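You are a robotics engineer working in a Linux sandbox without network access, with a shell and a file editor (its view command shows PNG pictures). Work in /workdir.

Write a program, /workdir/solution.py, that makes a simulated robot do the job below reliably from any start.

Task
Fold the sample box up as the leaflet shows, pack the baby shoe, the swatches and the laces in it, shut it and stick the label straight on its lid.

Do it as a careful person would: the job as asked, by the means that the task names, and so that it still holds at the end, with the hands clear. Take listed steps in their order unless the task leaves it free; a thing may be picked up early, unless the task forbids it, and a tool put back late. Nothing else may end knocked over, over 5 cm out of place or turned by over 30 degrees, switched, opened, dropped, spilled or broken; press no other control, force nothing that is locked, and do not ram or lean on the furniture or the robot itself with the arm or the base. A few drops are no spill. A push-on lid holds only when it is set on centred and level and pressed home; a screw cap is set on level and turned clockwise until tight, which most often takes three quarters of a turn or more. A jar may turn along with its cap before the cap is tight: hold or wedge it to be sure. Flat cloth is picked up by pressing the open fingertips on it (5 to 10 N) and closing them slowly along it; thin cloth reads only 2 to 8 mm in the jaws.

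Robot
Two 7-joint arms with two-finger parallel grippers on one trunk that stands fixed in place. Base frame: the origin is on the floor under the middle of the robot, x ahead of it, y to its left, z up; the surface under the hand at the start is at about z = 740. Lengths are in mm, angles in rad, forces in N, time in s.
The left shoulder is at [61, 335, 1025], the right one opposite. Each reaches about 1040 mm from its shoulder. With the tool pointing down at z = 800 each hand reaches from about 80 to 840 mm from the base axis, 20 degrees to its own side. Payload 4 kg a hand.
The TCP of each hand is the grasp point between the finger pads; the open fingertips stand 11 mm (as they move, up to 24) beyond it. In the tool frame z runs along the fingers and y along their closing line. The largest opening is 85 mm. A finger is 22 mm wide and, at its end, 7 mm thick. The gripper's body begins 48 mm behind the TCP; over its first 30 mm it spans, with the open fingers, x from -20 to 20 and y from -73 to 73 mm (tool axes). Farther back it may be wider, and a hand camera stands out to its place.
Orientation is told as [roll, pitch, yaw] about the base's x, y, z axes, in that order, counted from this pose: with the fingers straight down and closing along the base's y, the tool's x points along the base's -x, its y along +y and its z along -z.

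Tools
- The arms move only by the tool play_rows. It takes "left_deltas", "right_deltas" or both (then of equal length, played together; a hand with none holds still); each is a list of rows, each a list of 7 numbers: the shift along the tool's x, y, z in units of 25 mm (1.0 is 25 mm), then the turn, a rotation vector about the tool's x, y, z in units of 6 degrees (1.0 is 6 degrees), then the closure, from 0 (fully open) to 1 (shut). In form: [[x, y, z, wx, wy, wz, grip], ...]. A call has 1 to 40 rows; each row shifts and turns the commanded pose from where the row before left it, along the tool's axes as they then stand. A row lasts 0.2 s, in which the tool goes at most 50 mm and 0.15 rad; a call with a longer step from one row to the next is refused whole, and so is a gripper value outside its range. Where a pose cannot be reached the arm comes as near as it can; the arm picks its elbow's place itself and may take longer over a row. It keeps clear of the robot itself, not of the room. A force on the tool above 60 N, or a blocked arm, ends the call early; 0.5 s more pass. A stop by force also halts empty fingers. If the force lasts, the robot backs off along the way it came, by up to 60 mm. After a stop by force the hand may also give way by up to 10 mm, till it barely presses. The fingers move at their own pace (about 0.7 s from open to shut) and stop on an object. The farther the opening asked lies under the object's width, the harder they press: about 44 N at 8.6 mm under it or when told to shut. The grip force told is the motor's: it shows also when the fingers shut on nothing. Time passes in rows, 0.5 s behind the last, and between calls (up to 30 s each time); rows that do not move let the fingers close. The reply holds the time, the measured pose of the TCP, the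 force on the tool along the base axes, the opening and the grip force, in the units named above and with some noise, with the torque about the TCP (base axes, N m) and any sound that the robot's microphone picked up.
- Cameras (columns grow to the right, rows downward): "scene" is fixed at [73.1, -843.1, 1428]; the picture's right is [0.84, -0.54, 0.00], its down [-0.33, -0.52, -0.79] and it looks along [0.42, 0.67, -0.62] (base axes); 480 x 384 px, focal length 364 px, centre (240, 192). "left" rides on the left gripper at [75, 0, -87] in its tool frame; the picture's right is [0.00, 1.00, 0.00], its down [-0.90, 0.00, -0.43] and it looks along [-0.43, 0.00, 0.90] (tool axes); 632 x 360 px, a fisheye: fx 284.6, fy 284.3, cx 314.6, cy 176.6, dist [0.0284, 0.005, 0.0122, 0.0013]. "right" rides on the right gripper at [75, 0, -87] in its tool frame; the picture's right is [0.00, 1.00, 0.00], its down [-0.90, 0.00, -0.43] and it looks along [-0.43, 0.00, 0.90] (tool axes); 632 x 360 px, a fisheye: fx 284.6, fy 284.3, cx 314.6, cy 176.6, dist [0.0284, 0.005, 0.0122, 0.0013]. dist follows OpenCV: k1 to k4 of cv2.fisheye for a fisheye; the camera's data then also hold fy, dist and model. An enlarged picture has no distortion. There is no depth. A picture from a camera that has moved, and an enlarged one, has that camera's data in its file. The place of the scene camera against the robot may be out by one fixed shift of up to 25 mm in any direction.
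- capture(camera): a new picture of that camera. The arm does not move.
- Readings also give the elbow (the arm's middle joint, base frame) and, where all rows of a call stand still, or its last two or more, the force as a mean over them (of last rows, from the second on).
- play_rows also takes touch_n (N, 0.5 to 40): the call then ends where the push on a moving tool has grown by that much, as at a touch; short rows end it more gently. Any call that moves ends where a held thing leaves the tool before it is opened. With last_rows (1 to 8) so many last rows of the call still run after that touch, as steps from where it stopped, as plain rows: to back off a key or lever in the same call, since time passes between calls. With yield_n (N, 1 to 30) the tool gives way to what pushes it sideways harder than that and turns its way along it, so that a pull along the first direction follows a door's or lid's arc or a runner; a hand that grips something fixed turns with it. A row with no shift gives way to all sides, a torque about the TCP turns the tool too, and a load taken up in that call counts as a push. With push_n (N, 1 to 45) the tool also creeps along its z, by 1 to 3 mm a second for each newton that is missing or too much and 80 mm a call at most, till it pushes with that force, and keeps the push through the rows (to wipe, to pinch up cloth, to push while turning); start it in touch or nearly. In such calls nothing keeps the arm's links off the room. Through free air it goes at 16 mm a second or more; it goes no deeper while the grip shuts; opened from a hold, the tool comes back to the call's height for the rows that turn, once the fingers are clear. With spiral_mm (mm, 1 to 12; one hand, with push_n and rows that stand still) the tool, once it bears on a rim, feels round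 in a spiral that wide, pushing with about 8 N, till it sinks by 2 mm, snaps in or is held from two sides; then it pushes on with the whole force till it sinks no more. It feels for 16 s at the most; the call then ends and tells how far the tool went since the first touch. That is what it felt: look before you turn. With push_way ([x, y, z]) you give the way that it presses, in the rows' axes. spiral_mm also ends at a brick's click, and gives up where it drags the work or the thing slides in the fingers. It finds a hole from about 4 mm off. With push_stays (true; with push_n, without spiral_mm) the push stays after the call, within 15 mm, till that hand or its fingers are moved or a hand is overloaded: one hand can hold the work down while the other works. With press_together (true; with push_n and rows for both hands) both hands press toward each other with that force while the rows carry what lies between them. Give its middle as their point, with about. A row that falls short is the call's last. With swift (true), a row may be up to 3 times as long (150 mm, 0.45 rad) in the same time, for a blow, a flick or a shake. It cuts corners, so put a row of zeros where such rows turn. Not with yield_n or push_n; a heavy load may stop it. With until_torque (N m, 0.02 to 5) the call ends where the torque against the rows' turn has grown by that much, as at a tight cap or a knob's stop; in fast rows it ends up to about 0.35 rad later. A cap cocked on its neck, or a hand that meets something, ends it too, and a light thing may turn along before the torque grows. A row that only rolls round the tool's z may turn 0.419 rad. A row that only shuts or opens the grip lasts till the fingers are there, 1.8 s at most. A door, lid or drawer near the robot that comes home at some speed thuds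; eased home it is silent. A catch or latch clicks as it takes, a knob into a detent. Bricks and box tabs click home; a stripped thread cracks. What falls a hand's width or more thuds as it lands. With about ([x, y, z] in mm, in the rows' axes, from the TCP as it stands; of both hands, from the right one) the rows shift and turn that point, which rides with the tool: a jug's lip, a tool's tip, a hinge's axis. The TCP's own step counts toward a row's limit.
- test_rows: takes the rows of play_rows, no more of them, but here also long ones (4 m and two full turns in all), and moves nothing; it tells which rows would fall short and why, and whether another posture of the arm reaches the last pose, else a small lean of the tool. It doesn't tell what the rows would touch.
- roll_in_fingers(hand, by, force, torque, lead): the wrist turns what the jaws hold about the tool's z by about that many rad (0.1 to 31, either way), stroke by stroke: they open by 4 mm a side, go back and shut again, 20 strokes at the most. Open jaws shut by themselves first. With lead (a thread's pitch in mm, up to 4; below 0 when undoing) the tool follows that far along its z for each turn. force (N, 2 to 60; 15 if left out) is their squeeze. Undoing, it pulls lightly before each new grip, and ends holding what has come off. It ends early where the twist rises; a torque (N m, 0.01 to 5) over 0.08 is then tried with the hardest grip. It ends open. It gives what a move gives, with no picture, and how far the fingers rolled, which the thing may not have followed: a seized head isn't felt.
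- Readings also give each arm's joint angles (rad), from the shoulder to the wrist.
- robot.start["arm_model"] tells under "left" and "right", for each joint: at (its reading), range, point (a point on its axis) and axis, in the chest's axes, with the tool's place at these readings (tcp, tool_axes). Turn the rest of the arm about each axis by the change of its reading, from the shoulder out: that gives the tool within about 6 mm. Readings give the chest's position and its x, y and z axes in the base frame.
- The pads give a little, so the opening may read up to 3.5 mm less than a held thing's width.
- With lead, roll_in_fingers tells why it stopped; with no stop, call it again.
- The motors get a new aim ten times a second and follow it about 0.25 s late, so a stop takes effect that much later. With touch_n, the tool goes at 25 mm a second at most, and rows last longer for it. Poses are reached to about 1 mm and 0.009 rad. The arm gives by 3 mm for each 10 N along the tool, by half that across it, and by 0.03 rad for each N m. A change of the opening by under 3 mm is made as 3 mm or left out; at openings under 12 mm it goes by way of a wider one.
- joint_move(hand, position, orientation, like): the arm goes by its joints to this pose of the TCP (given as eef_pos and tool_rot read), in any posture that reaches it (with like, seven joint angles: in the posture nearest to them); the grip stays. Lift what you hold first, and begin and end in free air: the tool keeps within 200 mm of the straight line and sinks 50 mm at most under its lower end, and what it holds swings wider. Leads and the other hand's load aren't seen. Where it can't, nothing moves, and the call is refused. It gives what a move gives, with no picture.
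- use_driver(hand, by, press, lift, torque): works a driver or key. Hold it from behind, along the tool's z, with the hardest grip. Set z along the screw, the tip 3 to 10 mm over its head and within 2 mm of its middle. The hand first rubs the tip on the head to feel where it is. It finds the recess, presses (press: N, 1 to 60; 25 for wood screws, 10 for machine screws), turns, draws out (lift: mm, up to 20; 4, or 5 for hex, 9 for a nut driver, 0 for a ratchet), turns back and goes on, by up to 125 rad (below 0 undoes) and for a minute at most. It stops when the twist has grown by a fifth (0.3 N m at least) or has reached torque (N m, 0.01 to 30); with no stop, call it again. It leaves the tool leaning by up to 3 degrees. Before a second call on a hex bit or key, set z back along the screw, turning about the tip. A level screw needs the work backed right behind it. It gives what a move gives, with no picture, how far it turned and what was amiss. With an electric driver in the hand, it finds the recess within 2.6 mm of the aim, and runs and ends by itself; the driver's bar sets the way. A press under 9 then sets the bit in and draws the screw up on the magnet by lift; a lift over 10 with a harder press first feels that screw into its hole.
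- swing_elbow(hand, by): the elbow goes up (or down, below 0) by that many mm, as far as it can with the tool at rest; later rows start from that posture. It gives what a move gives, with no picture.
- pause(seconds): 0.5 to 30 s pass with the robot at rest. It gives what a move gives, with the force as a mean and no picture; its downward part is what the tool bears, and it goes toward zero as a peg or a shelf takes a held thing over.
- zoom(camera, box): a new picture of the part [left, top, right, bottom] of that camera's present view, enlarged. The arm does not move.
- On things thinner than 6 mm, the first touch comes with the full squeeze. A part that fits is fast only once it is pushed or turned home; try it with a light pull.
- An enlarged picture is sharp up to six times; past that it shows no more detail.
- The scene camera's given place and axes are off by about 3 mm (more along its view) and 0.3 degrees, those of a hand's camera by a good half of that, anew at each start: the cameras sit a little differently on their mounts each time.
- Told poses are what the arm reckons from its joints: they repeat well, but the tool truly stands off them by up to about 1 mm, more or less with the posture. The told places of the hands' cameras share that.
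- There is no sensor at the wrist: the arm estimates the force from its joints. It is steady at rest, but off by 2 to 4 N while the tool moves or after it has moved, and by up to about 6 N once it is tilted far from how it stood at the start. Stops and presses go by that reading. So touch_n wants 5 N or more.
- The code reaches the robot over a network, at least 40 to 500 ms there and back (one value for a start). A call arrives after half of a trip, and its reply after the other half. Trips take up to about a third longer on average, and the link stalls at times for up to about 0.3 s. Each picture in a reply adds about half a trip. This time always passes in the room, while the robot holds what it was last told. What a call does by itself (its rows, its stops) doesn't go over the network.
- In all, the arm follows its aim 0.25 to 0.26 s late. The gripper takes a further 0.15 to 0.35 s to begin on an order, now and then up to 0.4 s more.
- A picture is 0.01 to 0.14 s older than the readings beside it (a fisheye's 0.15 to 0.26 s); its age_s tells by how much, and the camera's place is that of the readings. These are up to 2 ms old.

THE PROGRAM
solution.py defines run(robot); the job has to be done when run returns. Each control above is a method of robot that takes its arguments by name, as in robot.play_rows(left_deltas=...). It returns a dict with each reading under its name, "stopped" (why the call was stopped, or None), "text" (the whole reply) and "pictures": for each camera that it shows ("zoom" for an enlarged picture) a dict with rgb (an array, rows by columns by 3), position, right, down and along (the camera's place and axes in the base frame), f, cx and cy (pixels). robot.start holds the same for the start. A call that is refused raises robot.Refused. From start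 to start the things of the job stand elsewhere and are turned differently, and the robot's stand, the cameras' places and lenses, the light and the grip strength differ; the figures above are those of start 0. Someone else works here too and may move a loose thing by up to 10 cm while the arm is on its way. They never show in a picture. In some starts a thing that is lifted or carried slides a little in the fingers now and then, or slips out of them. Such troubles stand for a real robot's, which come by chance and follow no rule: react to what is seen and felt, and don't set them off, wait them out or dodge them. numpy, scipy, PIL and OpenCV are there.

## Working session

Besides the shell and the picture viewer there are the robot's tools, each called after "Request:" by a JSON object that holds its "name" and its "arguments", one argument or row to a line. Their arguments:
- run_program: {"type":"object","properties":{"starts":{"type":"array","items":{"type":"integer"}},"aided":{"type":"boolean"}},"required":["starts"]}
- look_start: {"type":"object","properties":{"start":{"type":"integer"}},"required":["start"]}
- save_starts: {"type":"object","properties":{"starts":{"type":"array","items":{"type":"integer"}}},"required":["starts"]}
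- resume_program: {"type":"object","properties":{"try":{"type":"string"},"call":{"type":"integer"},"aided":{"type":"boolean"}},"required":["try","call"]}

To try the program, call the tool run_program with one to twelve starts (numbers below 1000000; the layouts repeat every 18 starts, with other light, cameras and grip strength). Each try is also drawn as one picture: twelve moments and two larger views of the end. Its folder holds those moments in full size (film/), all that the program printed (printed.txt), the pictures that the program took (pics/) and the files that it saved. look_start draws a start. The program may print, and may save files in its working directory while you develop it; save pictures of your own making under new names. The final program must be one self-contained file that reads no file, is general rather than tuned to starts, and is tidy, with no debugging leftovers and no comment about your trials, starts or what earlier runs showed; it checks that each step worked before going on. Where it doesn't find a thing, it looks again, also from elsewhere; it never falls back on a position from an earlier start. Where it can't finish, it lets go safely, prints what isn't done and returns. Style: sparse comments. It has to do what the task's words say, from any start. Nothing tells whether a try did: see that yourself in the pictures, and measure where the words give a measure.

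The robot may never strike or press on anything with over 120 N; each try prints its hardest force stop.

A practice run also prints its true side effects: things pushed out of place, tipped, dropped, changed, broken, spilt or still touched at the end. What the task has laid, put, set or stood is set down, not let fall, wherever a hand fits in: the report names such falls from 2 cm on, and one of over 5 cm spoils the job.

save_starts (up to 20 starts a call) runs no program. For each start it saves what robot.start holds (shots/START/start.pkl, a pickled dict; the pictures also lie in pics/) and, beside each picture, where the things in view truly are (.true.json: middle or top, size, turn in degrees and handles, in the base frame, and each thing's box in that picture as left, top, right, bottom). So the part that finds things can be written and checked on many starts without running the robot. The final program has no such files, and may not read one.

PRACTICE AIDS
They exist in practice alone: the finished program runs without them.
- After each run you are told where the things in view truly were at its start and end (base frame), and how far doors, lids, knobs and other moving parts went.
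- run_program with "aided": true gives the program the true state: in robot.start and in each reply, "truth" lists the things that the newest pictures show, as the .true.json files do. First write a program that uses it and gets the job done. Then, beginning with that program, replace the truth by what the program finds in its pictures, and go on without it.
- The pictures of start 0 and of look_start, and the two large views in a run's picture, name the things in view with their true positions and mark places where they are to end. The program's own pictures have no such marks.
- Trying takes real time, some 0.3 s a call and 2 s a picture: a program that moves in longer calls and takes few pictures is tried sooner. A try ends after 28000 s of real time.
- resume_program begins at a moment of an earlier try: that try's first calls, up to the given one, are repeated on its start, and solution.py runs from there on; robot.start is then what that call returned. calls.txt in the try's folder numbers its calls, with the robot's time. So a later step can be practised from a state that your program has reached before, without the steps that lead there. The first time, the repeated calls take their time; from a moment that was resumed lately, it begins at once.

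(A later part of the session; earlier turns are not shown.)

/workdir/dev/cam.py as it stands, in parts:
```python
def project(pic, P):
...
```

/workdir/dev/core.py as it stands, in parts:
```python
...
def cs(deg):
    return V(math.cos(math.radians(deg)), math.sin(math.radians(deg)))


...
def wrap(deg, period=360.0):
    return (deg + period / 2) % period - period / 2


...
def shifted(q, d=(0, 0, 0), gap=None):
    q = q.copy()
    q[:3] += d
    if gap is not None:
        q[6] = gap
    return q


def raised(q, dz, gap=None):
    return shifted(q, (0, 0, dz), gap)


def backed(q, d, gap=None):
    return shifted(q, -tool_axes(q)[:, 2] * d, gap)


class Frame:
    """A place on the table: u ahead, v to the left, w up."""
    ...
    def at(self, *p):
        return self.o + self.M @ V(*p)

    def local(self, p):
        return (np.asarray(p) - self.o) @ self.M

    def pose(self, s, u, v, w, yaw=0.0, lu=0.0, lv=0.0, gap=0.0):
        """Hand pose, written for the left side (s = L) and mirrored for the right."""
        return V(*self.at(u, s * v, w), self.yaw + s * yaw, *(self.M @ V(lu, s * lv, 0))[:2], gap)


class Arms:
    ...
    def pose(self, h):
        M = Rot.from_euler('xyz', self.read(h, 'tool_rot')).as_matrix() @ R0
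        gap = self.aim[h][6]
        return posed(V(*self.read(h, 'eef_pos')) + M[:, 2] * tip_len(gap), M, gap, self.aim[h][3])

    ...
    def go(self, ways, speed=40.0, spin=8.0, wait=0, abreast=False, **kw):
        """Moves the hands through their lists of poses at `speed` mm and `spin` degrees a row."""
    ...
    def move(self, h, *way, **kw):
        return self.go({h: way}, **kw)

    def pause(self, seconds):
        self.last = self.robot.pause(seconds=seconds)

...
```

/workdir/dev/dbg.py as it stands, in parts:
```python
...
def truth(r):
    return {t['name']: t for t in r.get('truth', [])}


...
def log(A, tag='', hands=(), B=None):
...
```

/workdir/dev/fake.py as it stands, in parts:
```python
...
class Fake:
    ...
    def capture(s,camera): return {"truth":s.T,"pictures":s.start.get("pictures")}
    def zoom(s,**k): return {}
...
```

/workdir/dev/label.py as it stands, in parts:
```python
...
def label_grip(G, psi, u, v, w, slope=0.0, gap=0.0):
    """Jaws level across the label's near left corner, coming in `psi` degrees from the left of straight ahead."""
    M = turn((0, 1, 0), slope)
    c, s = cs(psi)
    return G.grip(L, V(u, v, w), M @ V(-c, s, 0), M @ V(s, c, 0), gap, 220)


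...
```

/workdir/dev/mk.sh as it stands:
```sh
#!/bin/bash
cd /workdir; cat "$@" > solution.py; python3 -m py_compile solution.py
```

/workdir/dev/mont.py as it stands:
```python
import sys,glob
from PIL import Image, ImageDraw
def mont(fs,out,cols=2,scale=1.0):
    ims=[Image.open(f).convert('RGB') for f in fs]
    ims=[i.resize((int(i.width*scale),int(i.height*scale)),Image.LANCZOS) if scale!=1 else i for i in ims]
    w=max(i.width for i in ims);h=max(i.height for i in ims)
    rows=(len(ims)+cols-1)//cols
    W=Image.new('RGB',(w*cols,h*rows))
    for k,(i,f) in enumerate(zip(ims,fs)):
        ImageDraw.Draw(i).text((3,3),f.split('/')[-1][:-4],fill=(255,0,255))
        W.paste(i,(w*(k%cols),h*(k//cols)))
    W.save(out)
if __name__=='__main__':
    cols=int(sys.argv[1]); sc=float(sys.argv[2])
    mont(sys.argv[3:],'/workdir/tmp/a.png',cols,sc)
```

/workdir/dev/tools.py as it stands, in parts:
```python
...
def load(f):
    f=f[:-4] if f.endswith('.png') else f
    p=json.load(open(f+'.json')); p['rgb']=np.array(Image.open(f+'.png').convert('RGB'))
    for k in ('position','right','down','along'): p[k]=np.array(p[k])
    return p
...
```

View /workdir/tmp/a.png

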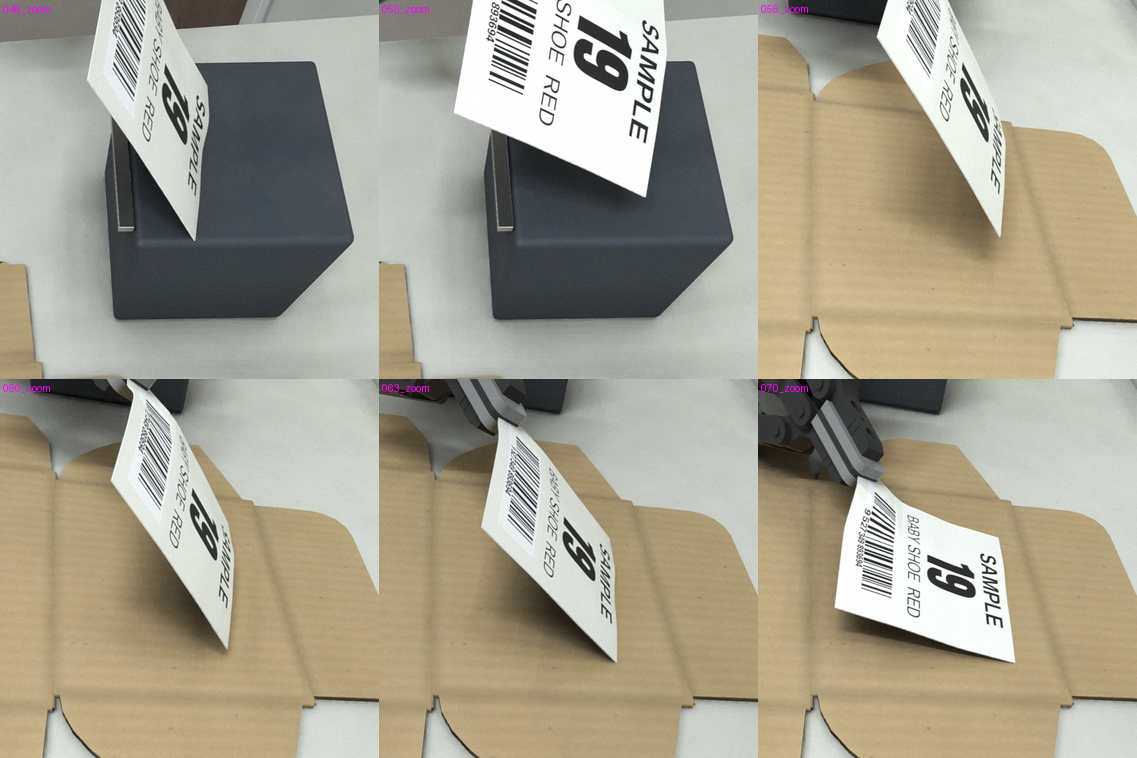

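```bash
cd /workdir; cat > dev/e15.py <<'EOF'


def shot(A, cam, P, r):
    res = A.robot.capture(camera=cam)
    pic = res['pictures'][cam]
    pic = {k: (np.array(v) if isinstance(v, list) else v) for k, v in pic.items()}
    c = project(pic, P)
    H, W = pic['rgb'].shape[:2]
    d = r / np.linalg.norm(P - pic['position']) * pic['f']
    try:
        A.robot.zoom(camera=cam, box=[float(max(0, c[0] - d)), float(max(0, c[1] - d)), float(min(W, c[0] + d)), float(min(H, c[1] + d))])
    except Exception as e:
        print(e)
    return truth(res)


def run(robot):
    A = Arms(robot)
    T = {}
    for cam in ('left', 'right', 'scene'):
        T.update(truth(robot.capture(camera=cam)))
    G = Frame(*T['label']['centre'][:2], wrap(T['label']['yaw'] + 90))
    psi = {623: 75, 657: 25, 536: 80, 643: 45, 535: 60}[int(T['label']['centre'][0])]
    u = -29 - 11 * cs(psi)[1] - 2
    P = lambda dw=0.0, slope=0.0, gap=0.0: label_grip(G, psi, u, 38, 75.2 + dw, slope, gap)

    def step(tag, q, pic=None, **kw):
        A.move(L, q, **kw)
        T = shot(A, 'right', G.at(0, 0, pic), 90) if pic else truth(A.last)
        t, f = T.get('label'), T.get('label feeder')
        log(A, '%s %s' % (tag, t and (np.round(G.local(t['centre'])).astype(int).tolist(), int(wrap(t['yaw'] + 90 - G.yaw)), t['tilt'], t['foot_top_z'])), [L], G)

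    A.go({L: [raised(backed(P(0, 0, 18), 50), 150), backed(P(90, 0, 18), 50)], R: [G.pose(R, -60, 220, 190, 90, 0, 45, 85)]})
    A.move(L, backed(P(0, 0, 18), 50))
    step('open', P(0, 0, 18), 80, speed=15)
    step('pinch', P(), 80, wait=3)
    step('lift', P(14), 80, speed=2, wait=2)
    step('40', P(40), 100, speed=15)
    step('110', P(110), 160, speed=15)
    A.pause(2)
    step('110', P(110), 160, speed=15)
    step('s15', P(110, 15), 160, spin=4)
    step('s35', P(110, 35), 160)
    step('fast', shifted(P(110, 35), (-100, -100, 0)), None, speed=30)
    step('back', P(110, 35), 160, speed=30)
    step('level', P(110, 0), 160, speed=30)
EOF
dev/mk.sh dev/core.py dev/cam.py dev/dbg.py dev/ops.py dev/label.py dev/e15.py
```

```text
(no output)
```

Request:
{"name": "run_program", "arguments": {
  "starts": [12,16,14],
  "aided": true
}}

```text
start 12: the program ran to its end; ended at 31 s after 37 calls; force stops 0; side effects: size label is still touched; picture: runs/037_start12/film.png
truly, at the start (base frame, mm): sample box middle [532.0, 60.0, 741.0], turned -81.0 degrees; baby shoe middle [625.0, -255.0, 762.0], turned -11.0 degrees; sample box inside top [536.0, 60.0, 743.0], turned -81.0 degrees; swatches middle [333.0, -173.0, 748.0], turned 163.0 degrees; laces middle [340.0, 398.0, 749.0], turned -23.0 degrees; label middle [623.0, 323.0, 815.0], turned -94.0 degrees; label feeder middle [660.0, 321.0, 777.0], turned -94.0 degrees; sample box left inner wall middle [500.0, 259.0, 741.0], turned to 0.0 degrees (shut 90.0, open 0.0); sample box left wall top middle [506.0, 222.0, 741.0], turned to 0.0 degrees (shut 90.0, open 0.0); sample box left outer wall middle [512.0, 186.0, 741.0], turned to 0.0 degrees (shut 90.0, open 0.0);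 sample box right wall top middle [559.0, -103.0, 741.0], turned to 0.0 degrees (shut 90.0, open 0.0); sample box left back ear middle [609.0, 192.0, 741.0], turned to 0.0 degrees (shut 90.0, open 0.0); sample box right inner wall middle [565.0, -139.0, 741.0], turned to 0.0 degrees (shut 90.0, open 0.0); sample box right outer wall middle [553.0, -66.0, 741.0], turned to 0.0 degrees (shut 90.0, open 0.0); sample box right front ear middle [456.0, -73.0, 741.0], turned to -0.0 degrees (shut 90.0, open 0.0); sample box right back ear middle [647.0, -42.0, 741.0], turned to 0.0 degrees (shut 90.0, open 0.0)
truly, at the end (base frame, mm): sample box middle [532.0, 60.0, 741.0], turned -81.0 degrees; baby shoe middle [625.0, -255.0, 762.0], turned -11.0 degrees; sample box inside top [536.0, 60.0, 743.0], turned -81.0 degrees; swatches middle [333.0, -173.0, 748.0], turned 163.0 degrees; laces middle [340.0, 398.0, 749.0], turned -23.0 degrees; label middle [620.0, 325.0, 912.0], turned -97.0 degrees; label feeder middle [660.0, 321.0, 777.0], turned -94.0 degrees; sample box back wall middle [629.0, 75.0, 741.0], turned to -0.0 degrees (shut 90.0, open 0.0); sample box left outer wall middle [512.0, 186.0, 741.0], turned to 0.0 degrees (shut 90.0, open 0.0); sample box left back ear middle [609.0, 192.0, 741.0], turned to 0.0 degrees (shut 90.0, open 0.0); sample box front wall middle [436.0, 44.0, 741.0], turned to 0.0 degrees (shut 90.0, open 0.0); sample box left wall top middle [506.0, 222.0, 741.0], turned to 0.0 degrees (shut 90.0, open 0.0); sample box left inner wall middle [500.0, 259.0, 741.0], turned to 0.0 degrees (shut 90.0, open 0.0); sample box left front ear middle [418.0, 162.0, 741.0], turned to -0.0 degrees (shut 90.0, open 0.0); sample box right outer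 wall middle [553.0, -66.0, 741.0], turned to 0.0 degrees (shut 90.0, open 0.0); sample box right back ear middle [647.0, -42.0, 741.0], turned to 0.0 degrees (shut 90.0, open 0.0)
truly, parts that move: sample box left inner wall turns from 90 (shut) to 0 (open) degrees: 0 at the start, 0 to 0 on the way, 0 at the end; sample box left wall top turns from 90 (shut) to 0 (open) degrees: 0 at the start, 0 to 0 on the way, 0 at the end; sample box left outer wall turns from 90 (shut) to 0 (open) degrees: 0 at the start, 0 to 0 on the way, 0 at the end; sample box right wall top turns from 90 (shut) to 0 (open) degrees: 0 at the start, 0 to 0 on the way, 0 at the end; sample box left back ear turns from 90 (shut) to 0 (open) degrees: 0 at the start, 0 to 0 on the way, 0 at the end; sample box right inner wall turns from 90 (shut) to 0 (open) degrees: 0 at the start, 0 to 0 on the way, 0 at the end; sample box right outer wall turns from 90 (shut) to 0 (open) degrees: 0 at the start, 0 to 0 on the way, 0 at the end; sample box right front ear turns from 90 (shut) to 0 (open) degrees: -0 at the start, -0 to -0 on the way, -0 at the end
open ([0, 0, 75], 0, 0, [814.0, 816.0]) t10 l[-41.8 38.0 75.3] d[0 0 -0] f[-2 -5 0] w18 box532,60,741,9/0
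pinch ([0, 0, 75], 0, 0, [814.0, 816.0]) t12 l[-41.8 38.2 75.7] d[0 -0 -1] f[-2 -6 2]
lift ([-1, 0, 84], 0, 10, [815.0, 832.0]) t14 l[-41.6 38.4 88.9] d[-0 -0 0] f[-3 -6 0]
40 ([-3, 1, 102], -3, 22, [820.0, 864.0]) t16 l[-41.3 38.4 115.2] d[-0 -0 -0] f[-3 -5 -2]
110 ([-4, 1, 172], -3, 23, [889.0, 935.0]) t18 l[-41.7 37.8 185.6] d[0 0 -0] f[-2 -5 -2]
110 ([-4, 1, 171], -3, 23, [888.0, 935.0]) t22 l[-41.6 37.8 185.4] d[0 0 -0] f[-1 -5 -1]
s15 ([-7, 2, 164], -5, 34, [873.0, 934.0]) t23 l[-41.7 38.5 185.6] d[0 -1 -0] f[-2 -4 0]
s35 ([-14, 1, 154], -6, 48, [856.0, 932.0]) t25 l[-41.8 38.0 185.0] d[0 0 0] f[-3 -5 -0]
fast ([-108, -106, 154], -6, 50, [855.0, 932.0]) t27 l[-135.1 -68.5 184.9] d[1 -0 0] f[-3 -5 -0]
back ([-14, 1, 154], -6, 49, [855.0, 932.0]) t28 l[-41.7 38.5 184.5] d[0 -0 1] f[-3 -6 -0]
level ([-3, 2, 172], -3, 23, [890.0, 934.0]) t30 l[-41.2 39.1 185.1] d[-0 -1 0] f[-2 -6 -0]

start 16: the program ran to its end; ended at 52 s after 37 calls; force stops 0; side effects: size label is still touched; picture: runs/037_start16/film.png
truly, at the start (base frame, mm): sample box middle [439.0, 88.0, 741.0], turned -99.0 degrees; baby shoe middle [424.0, -257.0, 762.0], turned 57.0 degrees; sample box inside top [443.0, 87.0, 743.0], turned -99.0 degrees; swatches middle [594.0, -205.0, 748.0], turned -57.0 degrees; laces middle [503.0, 417.0, 749.0], turned -94.0 degrees; label middle [643.0, 293.0, 815.0], turned -97.0 degrees; sample box left inner wall middle [472.0, 287.0, 741.0], turned to 0.0 degrees (shut 90.0, open 0.0); label feeder middle [679.0, 289.0, 777.0], turned -97.0 degrees; sample box left wall top middle [466.0, 251.0, 741.0], turned to 0.0 degrees (shut 90.0, open 0.0); sample box right back ear middle [515.0, -45.0, 741.0], turned to 0.0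 degrees (shut 90.0, open 0.0); sample box left outer wall middle [460.0, 214.0, 741.0], turned to 0.0 degrees (shut 90.0, open 0.0); sample box left back ear middle [554.0, 189.0, 741.0], turned to 0.0 degrees (shut 90.0, open 0.0); sample box right inner wall middle [406.0, -111.0, 741.0], turned to 0.0 degrees (shut 90.0, open 0.0); sample box right lid wing middle [614.0, -50.0, 741.0], turned to 0.0 degrees (shut 90.0, open 0.0); sample box right wall top middle [412.0, -75.0, 741.0], turned to 0.0 degrees (shut 90.0, open 0.0); sample box right outer wall middle [418.0, -38.0, 741.0], turned to 0.0 degrees (shut 90.0, open 0.0)
truly, at the end (base frame, mm): sample box middle [439.0, 88.0, 741.0], turned -99.0 degrees; baby shoe middle [424.0, -257.0, 762.0], turned 57.0 degrees; sample box inside top [443.0, 87.0, 743.0], turned -99.0 degrees; swatches middle [594.0, -205.0, 748.0], turned -57.0 degrees; laces middle [513.0, 406.0, 751.0], turned -92.0 degrees; label middle [640.0, 294.0, 911.0], turned -100.0 degrees; label feeder middle [679.0, 289.0, 777.0], turned -97.0 degrees; sample box back wall middle [536.0, 72.0, 741.0], turned to -0.0 degrees (shut 90.0, open 0.0); sample box lid middle [631.0, 56.0, 741.0], turned to -0.0 degrees (shut 90.0, open 0.0); sample box left back ear middle [554.0, 189.0, 741.0], turned to 0.0 degrees (shut 90.0, open 0.0); sample box left inner wall middle [472.0, 287.0, 741.0], turned to 0.0 degrees (shut 90.0, open 0.0); sample box right back ear middle [515.0, -45.0, 741.0], turned to 0.0 degrees (shut 90.0, open 0.0); sample box left lid wing middle [649.0, 162.0, 741.0], turned to 0.0 degrees (shut 90.0, open 0.0); sample box right lid wing middle [614.0, -50.0, 741.0], turned to 0.0 degrees (shut 90.0, open 0.0);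 sample box left wall top middle [466.0, 251.0, 741.0], turned to 0.0 degrees (shut 90.0, open 0.0); sample box left outer wall middle [460.0, 214.0, 741.0], turned to 0.0 degrees (shut 90.0, open 0.0)
truly, parts that move: sample box left inner wall turns from 90 (shut) to 0 (open) degrees: 0 at the start, 0 to 0 on the way, 0 at the end; sample box left wall top turns from 90 (shut) to 0 (open) degrees: 0 at the start, 0 to 0 on the way, 0 at the end; sample box right back ear turns from 90 (shut) to 0 (open) degrees: 0 at the start, 0 to 0 on the way, 0 at the end; sample box left outer wall turns from 90 (shut) to 0 (open) degrees: 0 at the start, 0 to 0 on the way, 0 at the end; sample box left back ear turns from 90 (shut) to 0 (open) degrees: 0 at the start, 0 to 0 on the way, 0 at the end; sample box right inner wall turns from 90 (shut) to 0 (open) degrees: 0 at the start, 0 to 0 on the way, 0 at the end; sample box right lid wing turns from 90 (shut) to 0 (open) degrees: 0 at the start, 0 to 0 on the way, 0 at the end; sample box right wall top turns from 90 (shut) to 0 (open) degrees: 0 at the start, 0 to 0 on the way, 0 at the end
open ([0, 0, 75], 0, 0, [814.0, 816.0]) t12 l[-39.8 37.5 74.5] d[1 1 1] f[-0 1 1] w18 box439,88,741,-9/0
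pinch ([0, 0, 75], 0, 0, [814.0, 816.0]) t16 l[-39.7 37.6 75.8] d[1 0 -1] f[1 1 3]
lift ([0, 1, 81], 1, 7, [815.0, 827.0]) t21 l[-39.5 37.8 88.3] d[1 0 1] f[1 1 -2]
40 ([-3, 2, 97], -2, 23, [815.0, 859.0]) t24 l[-39.7 37.3 114.5] d[1 1 1] f[2 1 -5]
110 ([-3, 2, 170], -3, 23, [887.0, 933.0]) t27 l[-39.5 37.8 184.4] d[1 0 1] f[1 1 -0]
110 ([-3, 2, 172], -3, 23, [889.0, 934.0]) t33 l[-39.7 37.7 185.5] d[1 0 -0] f[1 -1 -2]
s15 ([-6, 1, 164], -4, 33, [873.0, 934.0]) t36 l[-39.4 37.4 185.3] d[1 1 -0] f[2 -1 1]
s35 ([-13, 1, 155], -5, 48, [857.0, 933.0]) t39 l[-39.6 37.5 185.4] d[1 1 -0] f[-0 0 -2]
fast ([-98, -110, 155], -5, 48, [857.0, 932.0]) t43 l[-125.3 -73.6 184.7] d[-1 0 1] f[-0 1 -1]
back ([-13, 0, 155], -5, 48, [857.0, 933.0]) t46 l[-39.4 37.2 185.7] d[1 1 -0] f[0 1 1]
level ([-3, 1, 171], -3, 23, [888.0, 934.0]) t50 l[-40.0 37.5 184.4] d[1 0 1] f[0 -1 1]

start 14: the program ran to its end; ended at 40 s after 37 calls; force stops 0; side effects: size label is still touched; picture: runs/037_start14/film.png
truly, at the start (base frame, mm): sample box middle [499.0, 31.0, 741.0], turned -87.0 degrees; baby shoe middle [430.0, -272.0, 762.0], turned 92.0 degrees; sample box inside top [503.0, 31.0, 743.0], turned -87.0 degrees; swatches middle [657.0, -300.0, 748.0], turned 6.0 degrees; laces middle [415.0, 345.0, 749.0], turned -164.0 degrees; label middle [535.0, 404.0, 815.0], turned -80.0 degrees; sample box left inner wall middle [487.0, 232.0, 741.0], turned to 0.0 degrees (shut 90.0, open 0.0); label feeder middle [571.0, 410.0, 777.0], turned -80.0 degrees; sample box left wall top middle [489.0, 195.0, 741.0], turned to 0.0 degrees (shut 90.0, open 0.0); sample box right inner wall middle [511.0, -171.0, 741.0], turned to 0.0 degrees (shut 90.0, open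 0.0); sample box right wall top middle [509.0, -134.0, 741.0], turned to 0.0 degrees (shut 90.0, open 0.0); sample box right outer wall middle [506.0, -97.0, 741.0], turned to 0.0 degrees (shut 90.0, open 0.0); sample box left outer wall middle [491.0, 158.0, 741.0], turned to 0.0 degrees (shut 90.0, open 0.0); sample box left back ear middle [588.0, 155.0, 741.0], turned to 0.0 degrees (shut 90.0, open 0.0); sample box right back ear middle [602.0, -82.0, 741.0], turned to 0.0 degrees (shut 90.0, open 0.0); sample box right front ear middle [409.0, -94.0, 741.0], turned to -0.0 degrees (shut 90.0, open 0.0)
truly, at the end (base frame, mm): sample box middle [499.0, 31.0, 741.0], turned -87.0 degrees; baby shoe middle [430.0, -272.0, 762.0], turned 92.0 degrees; sample box inside top [503.0, 31.0, 743.0], turned -87.0 degrees; swatches middle [657.0, -300.0, 748.0], turned 6.0 degrees; laces middle [415.0, 345.0, 749.0], turned -164.0 degrees; label middle [534.0, 402.0, 912.0], turned -83.0 degrees; label feeder middle [565.0, 417.0, 777.0], turned -86.0 degrees; sample box left outer wall middle [491.0, 158.0, 741.0], turned to 0.0 degrees (shut 90.0, open 0.0); sample box left wall top middle [489.0, 195.0, 741.0], turned to 0.0 degrees (shut 90.0, open 0.0); sample box left inner wall middle [487.0, 232.0, 741.0], turned to 0.0 degrees (shut 90.0, open 0.0); sample box left back ear middle [588.0, 155.0, 741.0], turned to 0.0 degrees (shut 90.0, open 0.0); sample box left front ear middle [395.0, 143.0, 741.0], turned to -0.0 degrees (shut 90.0, open 0.0); sample box back wall middle [597.0, 36.0, 741.0], turned to -0.0 degrees (shut 90.0, open 0.0); sample box left lid wing middle [687.0, 150.0, 741.0], turned to 0.0 degrees (shut 90.0, open 0.0); sample box front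 wall middle [401.0, 25.0, 741.0], turned to 0.0 degrees (shut 90.0, open 0.0); sample box lid middle [693.0, 42.0, 741.0], turned to -0.0 degrees (shut 90.0, open 0.0)
truly, parts that move: sample box left inner wall turns from 90 (shut) to 0 (open) degrees: 0 at the start, 0 to 0 on the way, 0 at the end; sample box left wall top turns from 90 (shut) to 0 (open) degrees: 0 at the start, 0 to 0 on the way, 0 at the end; sample box right inner wall turns from 90 (shut) to 0 (open) degrees: 0 at the start, 0 to 0 on the way, 0 at the end; sample box right wall top turns from 90 (shut) to 0 (open) degrees: 0 at the start, 0 to 0 on the way, 0 at the end; sample box right outer wall turns from 90 (shut) to 0 (open) degrees: 0 at the start, 0 to 0 on the way, 0 at the end; sample box left outer wall turns from 90 (shut) to 0 (open) degrees: 0 at the start, 0 to 0 on the way, 0 at the end; sample box left back ear turns from 90 (shut) to 0 (open) degrees: 0 at the start, 0 to 0 on the way, 0 at the end; sample box right back ear turns from 90 (shut) to 0 (open) degrees: 0 at the start, 0 to 0 on the way, 0 at the end
open ([0, 0, 75], 0, 0, [814.0, 816.0]) t11 l[-40.5 37.6 75.1] d[-0 0 0] f[-2 4 2] w18 box499,31,741,3/0
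pinch ([0, 0, 75], 0, 0, [814.0, 816.0]) t15 l[-40.4 37.8 75.5] d[-0 0 -0] f[-2 4 2]
lift ([0, -1, 82], 0, 0, [814.0, 829.0]) t18 l[-40.4 36.2 86.5] d[-0 2 3] f[-3 -2 -6] w4
40 ([-2, 3, 99], -5, 27, [815.0, 862.0]) t20 l[-39.1 37.3 111.2] d[-1 1 4] f[2 -1 -13] w8
110 ([-2, -3, 172], -3, 24, [889.0, 936.0]) t23 l[-40.4 37.9 185.7] d[-0 0 -1] f[-4 1 -0]
110 ([-2, -3, 172], -3, 23, [889.0, 935.0]) t27 l[-40.3 38.0 185.4] d[-0 0 -0] f[-4 1 0]
s15 ([-5, -2, 163], -4, 34, [872.0, 934.0]) t30 l[-40.6 38.2 185.2] d[0 -0 0] f[-2 2 1]
s35 ([-14, -3, 154], -5, 47, [856.0, 932.0]) t32 l[-40.8 38.3 186.3] d[0 -0 -1] f[-4 1 0]
fast ([-130, -83, 152], -6, 51, [853.0, 932.0]) t34 l[-156.2 -42.6 185.1] d[-0 -1 0] f[-2 4 1]
back ([-13, -2, 153], -5, 50, [854.0, 932.0]) t36 l[-39.8 38.1 185.4] d[-1 -0 -0] f[-5 -0 1]
level ([-1, -2, 172], -3, 23, [889.0, 935.0]) t39 l[-40.4 38.8 185.4] d[-0 -1 -0] f[-3 2 4]
```

```bash
cd /workdir; P=runs/037_start14/pics; Q=runs/037_start12/pics; python3 dev/mont.py 4 0.5 $(ls $P/*zoom.png | head -4) $(ls $Q/*zoom.png | head -4)
```

```text
(no output)
```

View /workdir/tmp/a.png

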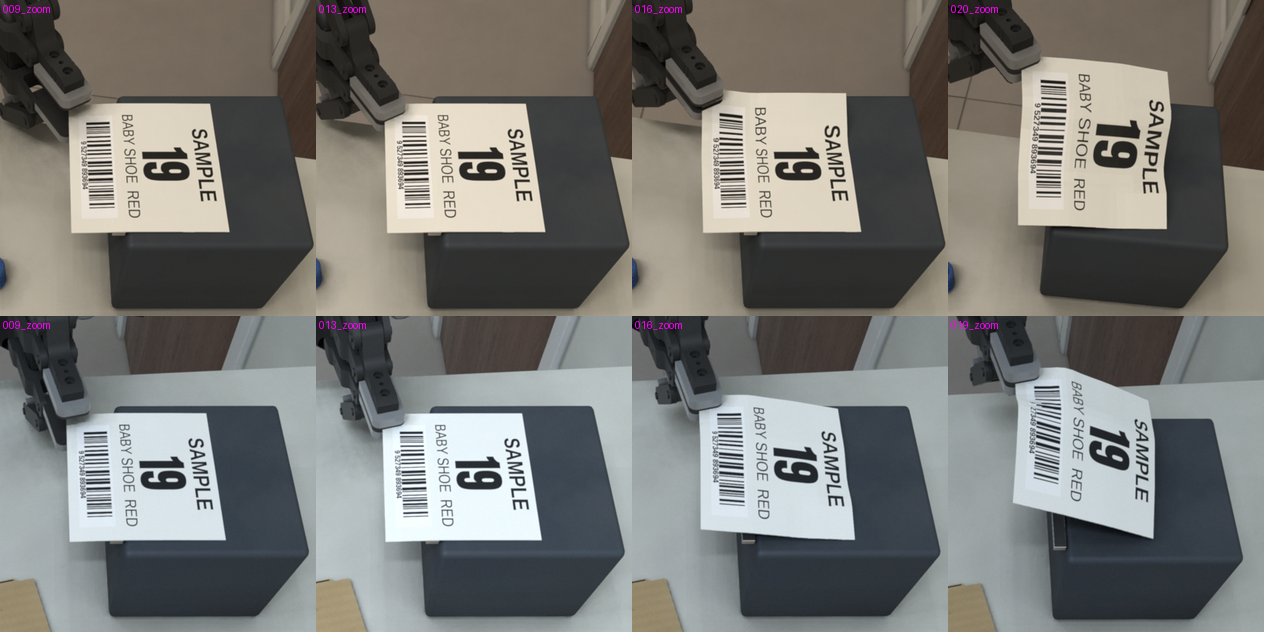

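```bash
cd /workdir; for s in 028_start12 029_start12 030_start1 030_start12 030_start16 030_start6; do echo == $s; cut -c1-170 runs/$s/printed.txt | head -24; done; sed -n 18,62p dev/e12.py
```

```text
== 028_start12
at t6 l[-39.8 -12.0 74.4] d[-0 -0 0] f[-3 -6 -0] w18 r[-59.9 -200.4 140.1] d[-0 0 -0] f[1 -0 1] w85 box532,60,741,9/0
    {'centre': [623.0, 323.0, 815.0], 'size': [100.0, 92.0, 0.0], 'yaw': -94.0, 'tilt': 0, 'foot_top_z': [814.0, 816.0]}
pinched t8 l[-39.9 -12.0 75.2] d[-0 0 -1] f[-3 -6 2]
peel 12 t10 l[-38.9 -11.6 82.2] d[1 -0 4] f[-4 -7 -8] r[-59.8 -200.3 140.0] d[-0 0 0] f[1 -1 1] w85
    {'centre': [623.0, 323.0, 820.0], 'size': [100.0, 92.0, 0.0], 'yaw': -94.0, 'tilt': 0, 'foot_top_z': [815.0, 825.0]}
peel 30 t12 l[-30.6 -11.6 102.9] d[-1 -0 2] f[2 -6 -16] r[-59.6 -200.3 139.9] d[-0 0 0] f[1 -0 0] w85
    {'centre': [629.0, 323.0, 834.0], 'size': [100.0, 92.0, 0.0], 'yaw': -93.0, 'tilt': 8, 'foot_top_z': [821.0, 847.0]}
peel 55 t14 l[-21.7 -11.5 126.7] d[-0 -0 3] f[-1 -4 -15] r[-59.5 -200.3 139.9] d[-0 0 0] f[1 -0 0] w85
    {'centre': [634.0, 322.0, 850.0], 'size': [100.0, 92.0, 0.0], 'yaw': -93.0, 'tilt': 22, 'foot_top_z': [828.0, 872.0]}
peel 80 t16 l[-16.4 -12.6 149.9] d[1 1 5] f[-3 -5 -22] r[-59.5 -200.2 139.8] d[-0 0 0] f[1 -0 0] w85
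    {'centre': [635.0, 321.0, 862.0], 'size': [100.0, 92.0, 0.0], 'yaw': -94.0, 'tilt': 47, 'foot_top_z': [828.0, 895.0]}
peel 120 t19 l[-15.6 -12.6 194.9] d[1 1 -0] f[-3 -4 -23] w2 r[-59.5 -200.2 139.8] d[-0 0 0] f[1 -0 0] w85
    {'centre': [635.0, 321.0, 905.0], 'size': [100.0, 92.0, 0.0], 'yaw': -94.0, 'tilt': 49, 'foot_top_z': [870.0, 940.0]}
level t23 l[-15.1 -13.1 194.3] d[0 1 0] f[-3 -6 -22] w7 r[-59.5 -200.2 139.8] d[-0 0 0] f[1 0 0] w85
    {'centre': [631.0, 314.0, 896.0], 'size': [100.0, 92.0, 0.0], 'yaw': -113.0, 'tilt': 53, 'foot_top_z': [854.0, 938.0]}
over t24 l[-73.1 208.1 199.2] d[0 0 0] f[-5 -6 -0] r[-151.0 38.2 145.8] d[0 0 0] f[1 -0 0] w85 STOP: |stopped in row 1 (left hand): the held thing left the tool; the comm
    {'centre': [676.0, 283.0, 836.0], 'size': [100.0, 92.0, 0.0], 'yaw': -112.0, 'tilt': 90, 'foot_top_z': [790.0, 882.0]}
down 58 t33 l[-40.9 112.7 135.4] d[0 0 0] f[-3 -4 -0] r[-150.7 38.3 146.2] d[-0 -0 -0] f[2 1 0] w85 box532,59,742,9/0 STOP: |stops so far: 1, the hardest at 83 N |stopped
    {'centre': [680.0, 274.0, 836.0], 'size': [100.0, 92.0, 0.0], 'yaw': -102.0, 'tilt': 90, 'foot_top_z': [790.0, 882.0]}
down 44 t36 l[-37.2 101.5 135.2] d[0 0 0] f[-4 -5 0] r[-151.5 38.5 146.0] d[0 -0 -0] f[2 1 0] w85 box532,56,742,9/0 STOP: |stops so far: 2, the hardest at 83 N |stopped i
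    {'centre': [679.0, 273.0, 836.0], 'size': [100.0, 92.0, 0.0], 'yaw': -100.0, 'tilt': 90, 'foot_top_z': [790.0, 882.0]}
down 28 t39 l[-34.6 80.5 125.2] d[0 0 0] f[-3 -5 1] r[-151.4 38.6 145.9] d[0 -0 -0] f[2 -1 2] w85 box532,54,741,9/0 STOP: |stops so far: 3, the hardest at 83 N |stopped i
    {'centre': [677.0, 273.0, 836.0], 'size': [100.0, 92.0, 0.0], 'yaw': -98.0, 'tilt': 90, 'foot_top_z': [790.0, 882.0]}
open t41 l[-30.9 76.4 123.9] d[0 0 0] f[-4 -4 0] w2 r[-151.9 38.5 145.9] d[1 -0 -0] f[1 -0 -0] w85 box532,53,741,9/0 STOP: |stops so far: 4, the hardest at 83 N |stopped 
== 029_start12
at t6 l[-39.8 -12.0 74.4] d[-0 -0 0] f[-3 -6 -0] w18 r[-59.9 -200.4 140.1] d[-0 0 -0] f[1 -0 1] w85 box532,60,741,9/0
    {'centre': [623.0, 323.0, 815.0], 'size': [100.0, 92.0, 0.0], 'yaw': -94.0, 'tilt': 0, 'foot_top_z': [814.0, 816.0]}
pinched t8 l[-39.9 -12.0 75.2] d[-0 0 -1] f[-4 -5 2]
pull 3 [623.0, 323.0, 815.0] [660.0, 321.0, 777.0] t10 l[-39.9 -12.0 75.3] d[-3 -0 -0] f[6 -8 1]
pull 6 [623.0, 323.0, 815.0] [660.0, 321.0, 778.0] t11 l[-40.3 -12.0 75.3] d[-6 -0 -0] f[13 -8 2]
pull 9 [620.0, 323.0, 816.0] [658.0, 321.0, 780.0] t12 l[-43.3 -11.8 75.2] d[-6 -0 -0] f[13 -10 2]
 t12 l[-43.3 -11.8 75.2] d[-6 -0 -0] f[13 -10 2] r[-59.7 -200.4 139.9] d[-0 0 0] f[1 -0 1] w85
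    {'centre': [620.0, 323.0, 815.0], 'size': [100.0, 92.0, 0.0], 'yaw': -94.0, 'tilt': 2, 'foot_top_z': [813.0, 818.0]}
pull 12 [617.0, 324.0, 816.0] [656.0, 321.0, 781.0] t14 l[-46.3 -11.6 75.0] d[-6 -0 -0] f[12 -9 2]
pull 16 [612.0, 324.0, 816.0] [654.0, 321.0, 784.0] t15 l[-50.7 -11.5 74.5] d[-5 -1 1] f[11 -8 1]
pull 20 [608.0, 325.0, 815.0] [645.0, 322.0, 777.0] t17 l[-54.8 -10.9 75.6] d[-5 -1 -1] f[9 -7 1]
 t17 l[-54.8 -10.9 75.6] d[-5 -1 -1] f[9 -7 1] r[-59.7 -200.4 139.9] d[-0 0 0] f[1 -1 1] w85
    {'centre': [608.0, 325.0, 815.0], 'size': [100.0, 92.0, 0.0], 'yaw': -94.0, 'tilt': 0, 'foot_top_z': [814.0, 816.0]}
pull 26 [603.0, 325.0, 815.0] [640.0, 322.0, 777.0] t19 l[-60.3 -10.2 75.1] d[-6 -2 -0] f[10 -6 0]
peel 20 17 t22 l[-38.9 -10.6 83.3] d[-0 -1 -3] f[-3 -2 4] r[-39.9 -201.0 140.1] d[-0 0 -0] f[1 -0 1] w85
    {'centre': [603.0, 325.0, 820.0], 'size': [100.0, 92.0, 0.0], 'yaw': -94.0, 'tilt': 0, 'foot_top_z': [814.0, 826.0]}
peel 45 17 t25 l[-33.9 -10.8 92.1] d[-1 -1 -5] f[-1 -3 10] r[-40.0 -201.0 140.2] d[0 0 -0] f[0 -0 0] w85
    {'centre': [603.0, 325.0, 826.0], 'size': [100.0, 92.0, 0.0], 'yaw': -94.0, 'tilt': 0, 'foot_top_z': [814.0, 837.0]}
peel 70 17 t27 l[-24.3 -11.1 95.6] d[-5 -1 -5] f[5 -4 8] r[-39.7 -201.1 140.1] d[-0 0 -0] f[0 -0 1] w85
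    {'centre': [603.0, 325.0, 829.0], 'size': [100.0, 92.0, 0.0], 'yaw': -94.0, 'tilt': 0, 'foot_top_z': [814.0, 844.0]}
peel 90 17 t30 l[-16.7 -11.4 94.4] d[-6 -1 -2] f[9 -2 2] r[-39.4 -201.0 139.7] d[-1 0 0] f[0 -0 0] w85
    {'centre': [603.0, 325.0, 830.0], 'size': [100.0, 92.0, 0.0], 'yaw': -94.0, 'tilt': 0, 'foot_top_z': [814.0, 846.0]}
peel 100 22 t32 l[-15.0 -11.1 95.1] d[-4 -1 2] f[7 -2 -3] r[-39.3 -200.8 139.9] d[-1 0 0] f[2 -0 0] w85
    {'centre': [601.0, 325.0, 830.0], 'size': [100.0, 92.0, 0.0], 'yaw': -94.0, 'tilt': 0, 'foot_top_z': [814.0, 846.0]}
== 030_start1
at [0, 0, 75] [37, 0, 37] t6 l[-39.9 37.8 75.0] d[-0 0 0] f[-0 1 -0] w18 box467,71,741,-2/0
pinch [0, 0, 75] [37, 0, 37] t10 l[-39.7 37.6 75.5] d[-0 0 -0] f[-1 1 1]
(0, 0, 3) [0, 0, 77] [37, 0, 37] t12 l[-39.5 37.5 78.6] d[-0 1 -0] f[0 -2 -0]
(0, 0, 6) [0, 0, 78] [37, 0, 37] t13 l[-39.7 37.2 80.7] d[-0 1 0] f[-0 -1 -2]
(0, 0, 0) [0, 0, 75] [37, 0, 37] t14 l[-39.7 37.4 75.2] d[-0 1 -0] f[-0 -1 1]
(0, 4, 0) [0, 0, 75] [37, 0, 37] t16 l[-39.7 37.4 75.2] d[-0 5 -0] f[1 -5 1]
(0, 8, 0) [0, 0, 75] [37, 0, 37] t17 l[-39.7 37.6 75.3] d[-0 8 -0] f[2 -10 2]
(0, 0, 0) [0, 0, 75] [37, 0, 37] t19 l[-39.8 37.5 75.3] d[-0 0 -0] f[-1 -1 0]
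(0, -6, 0) [0, 0, 75] [37, 0, 37] t20 l[-39.8 37.3 75.3] d[-0 -5 -0] f[-2 5 0]
(-6, 0, 0) [-1, 0, 75] [36, 0, 37] t22 l[-40.3 37.4 75.2] d[-6 1 -0] f[13 -3 1]
(0, 0, 0) [-1, 0, 75] [36, 0, 37] t23 l[-40.2 37.5 75.3] d[0 1 -0] f[-4 -0 0]
(2, 0, 8, 30) [-1, 0, 83] [36, 0, 37] t25 l[-37.3 37.6 86.4] d[-1 0 -3] f[-2 -0 4]
(8, 0, 15, 60) [-1, 0, 88] [36, 0, 37] t28 l[-29.4 37.8 95.3] d[-3 0 -5] f[1 1 7]
(17, 0, 17, 90) [-1, -1, 91] [36, 0, 37] t30 l[-17.7 38.1 96.4] d[-5 -0 -4] f[7 -0 3]
(17, 0, 22, 90) [-1, -1, 91] [36, 0, 37] t32 l[-18.1 37.6 98.0] d[-5 0 -1] f[6 0 -1]
(17, 0, 27, 90) [-7, -3, 91] [36, 0, 37] t34 l[-22.3 36.5 100.7] d[-1 1 1] f[1 -2 -5]
== 030_start12
at [0, 0, 75] [37, 1, 37] t6 l[-40.4 -12.0 75.0] d[0 -0 0] f[-2 -6 -0] w18 box532,60,741,9/0
pinch [0, 0, 75] [37, 1, 37] t10 l[-40.3 -12.2 75.2] d[0 0 -0] f[-3 -5 1]
back [0, 0, 75] [37, 1, 37] t15 r[-28.9 -45.2 44.8] d[-0 0 0] f[1 1 1]
pull 4 [0, 0, 75] [37, 1, 37] t17 l[-40.3 -12.3 75.3] d[-4 0 -0] f[6 -8 1]
pull 8 [-2, 0, 75] [36, 1, 39] t18 l[-42.3 -12.3 75.2] d[-6 0 -0] f[14 -9 1]
pull 12 [-6, 1, 75] [31, 1, 37] t20 l[-46.4 -11.1 75.2] d[-6 -1 -0] f[11 -8 1]
pull 16 [-8, 1, 75] [29, 2, 37] t21 l[-48.7 -11.0 75.2] d[-7 -1 -0] f[14 -9 1]
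pull 20 [-11, 1, 75] [27, 2, 40] t23 l[-51.7 -11.0 75.2] d[-8 -1 -0] f[17 -9 1]
pull 24 [-15, 1, 76] [25, 2, 41] t24 l[-54.7 -11.0 74.9] d[-9 -1 0] f[18 -10 1]
pull 30 [-20, 2, 76] [22, 3, 45] t26 l[-60.6 -10.9 74.3] d[-9 -1 1] f[19 -10 -0]
home [-3, 1, 75] [34, 1, 37] t29 l[-43.1 -11.2 75.2] d[3 -1 -0] f[-13 -6 -0]
== 030_start16
at [0, 0, 75] [36, 0, 37] t8 l[-40.4 -12.2 75.0] d[0 0 0] f[1 2 1] w18 box439,88,741,-9/0
pinch [0, 0, 75] [36, 0, 37] t13 l[-40.2 -12.4 76.2] d[0 0 -1] f[-0 1 0]
yank [-32, 0, 75] [4, -1, 37] t18 l[-72.9 -11.1 77.4] d[0 -0 0] f[6 2 -8]
== 030_start6
at [0, 0, 75] [37, 0, 37] t7 l[-30.7 0.1 75.5] d[-0 -0 -0] f[-1 -3 -2] w18 box490,-49,741,21/0
pinch [0, 0, 75] [37, 0, 37] t11 l[-30.5 -0.1 75.8] d[-0 0 -1] f[-1 -1 -1]
(0, 0, 2) [0, 0, 75] [37, 0, 37] t12 l[-30.7 -0.1 75.8] d[-0 0 1] f[1 -2 -4]
(0, 0, 4) [0, 0, 76] [37, 0, 37] t14 l[-30.7 -0.2 76.6] d[-0 0 3] f[0 -2 -10]
(0, 0, 6) [0, 0, 77] [37, 0, 38] t15 l[-30.3 0.1 78.1] d[-1 -0 3] f[1 -1 -14] w1
(-3, 0, 6) [-1, 0, 77] [36, 0, 37] t16 l[-31.3 -0.1 78.6] d[-3 0 3] f[6 -2 -15] w2
(-6, 0, 6) [-4, 0, 77] [33, 0, 37] t18 l[-34.3 -0.2 78.5] d[-3 0 3] f[6 -1 -15] w2
(0, 0, 0) [-3, 0, 76] [34, 0, 38] t20 l[-34.0 -0.4 76.8] d[3 0 -2] f[-10 0 -6]
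(0, 0, -4) [-3, 0, 75] [33, 0, 37] t21 l[-34.4 -0.4 75.7] d[3 0 -5] f[-12 1 -1]
(0, 0, -8) [-3, 0, 75] [33, 0, 37] t22 l[-34.4 -0.6 75.2] d[3 1 -8] f[-12 0 3]
(-4, 0, -8) [-3, 0, 75] [33, 0, 37] t24 l[-34.3 -0.6 75.2] d[-1 1 -8] f[-3 -1 2]
(0, 0, -14) [-3, 0, 75] [33, 0, 37] t25 l[-34.2 -0.6 74.8] d[3 1 -14] f[-14 1 10]
(0, 0, 0) [-3, 0, 75] [34, 0, 38] t28 l[-33.9 -1.0 76.5] d[3 1 -1] f[-10 -1 -5]
(0, 6, 0) [-3, 1, 75] [34, 1, 37] t29 l[-33.8 0.0 76.3] d[3 6 -1] f[-8 -7 -6]
(0, -6, 0) [-3, 0, 75] [34, 0, 37] t31 l[-33.5 -1.2 76.0] d[2 -5 -1] f[-10 4 -7]
(4, 0, 0) [-1, 0, 77] [35, 0, 39] t32 l[-31.2 -1.3 78.6] d[4 1 -3] f[-13 -3 -3]
(0, 0, 0) [-3, 0, 75] [34, 0, 37] t34 l[-33.2 -1.5 76.2] d[2 2 -1] f[-8 -4 -6]
    M = turn((0, 1, 0), slope)
    c, s = cs(psi)
    return G.grip(L, V(u, v, w), M @ V(-c, s, 0), M @ V(-s, -c, 0), gap, 30)


def run(robot):
    A = Arms(robot)
    T = {}
    for cam in ('left', 'right', 'scene'):
        T.update(truth(robot.capture(camera=cam)))
    G = Frame(*T['label']['centre'][:2], wrap(T['label']['yaw'] + 90))
    kind = {623: 'A', 607: 'B', 738: 'C', 643: 'D'}[int(T['label']['centre'][0])]

    def step(tag, q, pic=False, h=L, **kw):
        A.move(h, q, **{'speed': 3, 'wait': 2, **kw})
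        T = truth(A.last)
        loc = lambda n: np.round(G.local(T[n]['centre'])).astype(int).tolist() if n in T else '?'
        log(A, '%s %s %s' % (tag, loc('label'), loc('label feeder')), [h], G)
        if pic:
            shot(A, 'right', G.at(0, 0, 75), 90)

    psi, u0, v0 = {'A': (55, -40, -12), 'B': (55, -40, 38), 'C': (10, -31, 0), 'D': (55, -40, -12)}[kind]
    P = lambda du=0, dv=0, dw=0, slope=0, gap=0: label_grip(G, psi, u0 + du, v0 + dv, 75.2 + dw, slope, gap)
    first = backed(P(gap=18), 50)
    A.go({L: [raised(first, 150), first], R: [G.pose(R, -60 if kind != 'C' else -120, 200, 140, 90, 0 if kind != 'C' else -15, 40, 85)]})
    step('at', P(gap=18), True, speed=15)
    step('pinch', P(), True, wait=12)
    if kind == 'A':
        A.move(R, G.pose(R, -70, 90, 70, 90, -15, 55), G.pose(R, -45, 45, 45, 90, -15, 55), speed=20)
        step('back', G.pose(R, -29, 45, 45, 90, -15, 55), True, R)
        for d in (4, 8, 12, 16, 20, 24, 30):
            step('pull %d' % d, P(-d), d in (16, 30))
        step('home', P())
    if kind == 'B':
        for q in ((0, 0, 3), (0, 0, 6), (0, 0, 0), (0, 4, 0), (0, 8, 0), (0, 0, 0), (0, -6, 0), (-6, 0, 0), (0, 0, 0), (2, 0, 8, 30), (8, 0, 15, 60), (17, 0, 17, 90), (17, 0, 22, 90), (17, 0, 27, 90)):
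            step(str(q), P(*q), q[2] > 14)
    if kind == 'C':
        for q in ((0, 0, 2), (0, 0, 4), (0, 0, 6), (-3, 0, 6), (-6, 0, 6), (0, 0, 0), (0, 0, -4), (0, 0, -8), (-4, 0, -8), (0, 0, -14), (0, 0, 0), (0, 6, 0), (0, -6, 0), (4, 0, 0), (0, 0, 0)):
            step(str(q), P(*q), q[2] in (6, -14))
    if kind == 'D':
        p, M = tcp(A.aim[L])
        d = (G.M @ V(-14, 0, 3)) @ M / 25
        A.last = robot.play_rows(left_deltas=[[*map(float, d * 2.5), 0, 0, 0, 1], [0] * 6 + [1]], swift=True)
        A.settle(L)
        step('yank', A.aim[L], True)
```

Request:
{"name": "save_starts", "arguments": {
  "starts": [32,50,68,30]
}}

```text
shots/32: start.pkl, pics/000_scene.true.json, pics/000_right.true.json, pics/000_left.true.json
shots/50: start.pkl, pics/000_scene.true.json, pics/000_right.true.json, pics/000_left.true.json
shots/68: start.pkl, pics/000_scene.true.json, pics/000_right.true.json, pics/000_left.true.json
shots/30: start.pkl, pics/000_scene.true.json, pics/000_right.true.json, pics/000_left.true.json
```

```bash
cd /workdir; python3 - <<'EOF'
import pickle,json
for s in (14,32,50,68,12,30):
    d=pickle.load(open(f'shots/{s}/start.pkl','rb'))
    p=d['pictures']['scene']
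    T={}
    for c in ('scene','left','right'):
        j=json.load(open(f'shots/{s}/pics/000_{c}.true.json'))
        for t in (j if isinstance(j,list) else j.get('things',[])): T[t['name']]=t
    print(s,p['position'],p['f'],d['left_eef_pos'],[ (n,T[n]['centre'],T[n]['yaw']) for n in ('label','sample box','laces') if n in T])
EOF
```

```text
14 [  141.2 -1105.2  1557.5] 527.5 [525.4, 269.0, 979.9] [('label', [535.0, 404.0, 815.0], -80.0), ('sample box', [499.0, 31.0, 741.0], -87.0), ('laces', [415.0, 345.0, 749.0], -164.0)]
32 [ 299.6 -801.9 1436.7] 421.9 [423.0, 180.3, 1068.4] [('label', [535.0, 404.0, 815.0], -80.0), ('sample box', [499.0, 31.0, 741.0], -87.0), ('laces', [415.0, 345.0, 749.0], -164.0)]
50 [ 143.6 -719.6 1473.7] 374.2 [484.8, 246.4, 1033.4] [('label', [535.0, 404.0, 815.0], -80.0), ('sample box', [499.0, 31.0, 741.0], -87.0), ('laces', [415.0, 345.0, 749.0], -164.0)]
68 [   88.8 -1340.6  1924.1] 527.5 [501.4, 209.5, 1008.0] [('label', [535.0, 404.0, 815.0], -80.0), ('sample box', [499.0, 31.0, 741.0], -87.0), ('laces', [415.0, 345.0, 749.0], -164.0)]
12 [  213.9 -1258.2  1406.6] 527.5 [542.3, 314.9, 993.0] [('label', [623.0, 323.0, 815.0], -94.0), ('sample box', [532.0, 60.0, 741.0], -81.0), ('laces', [340.0, 398.0, 749.0], -23.0)]
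30 [ 288.1 -682.3 1651.6] 527.5 [484.2, 247.3, 1011.5] [('label', [623.0, 323.0, 815.0], -94.0), ('sample box', [532.0, 60.0, 741.0], -81.0), ('laces', [340.0, 398.0, 749.0], -23.0)]
```

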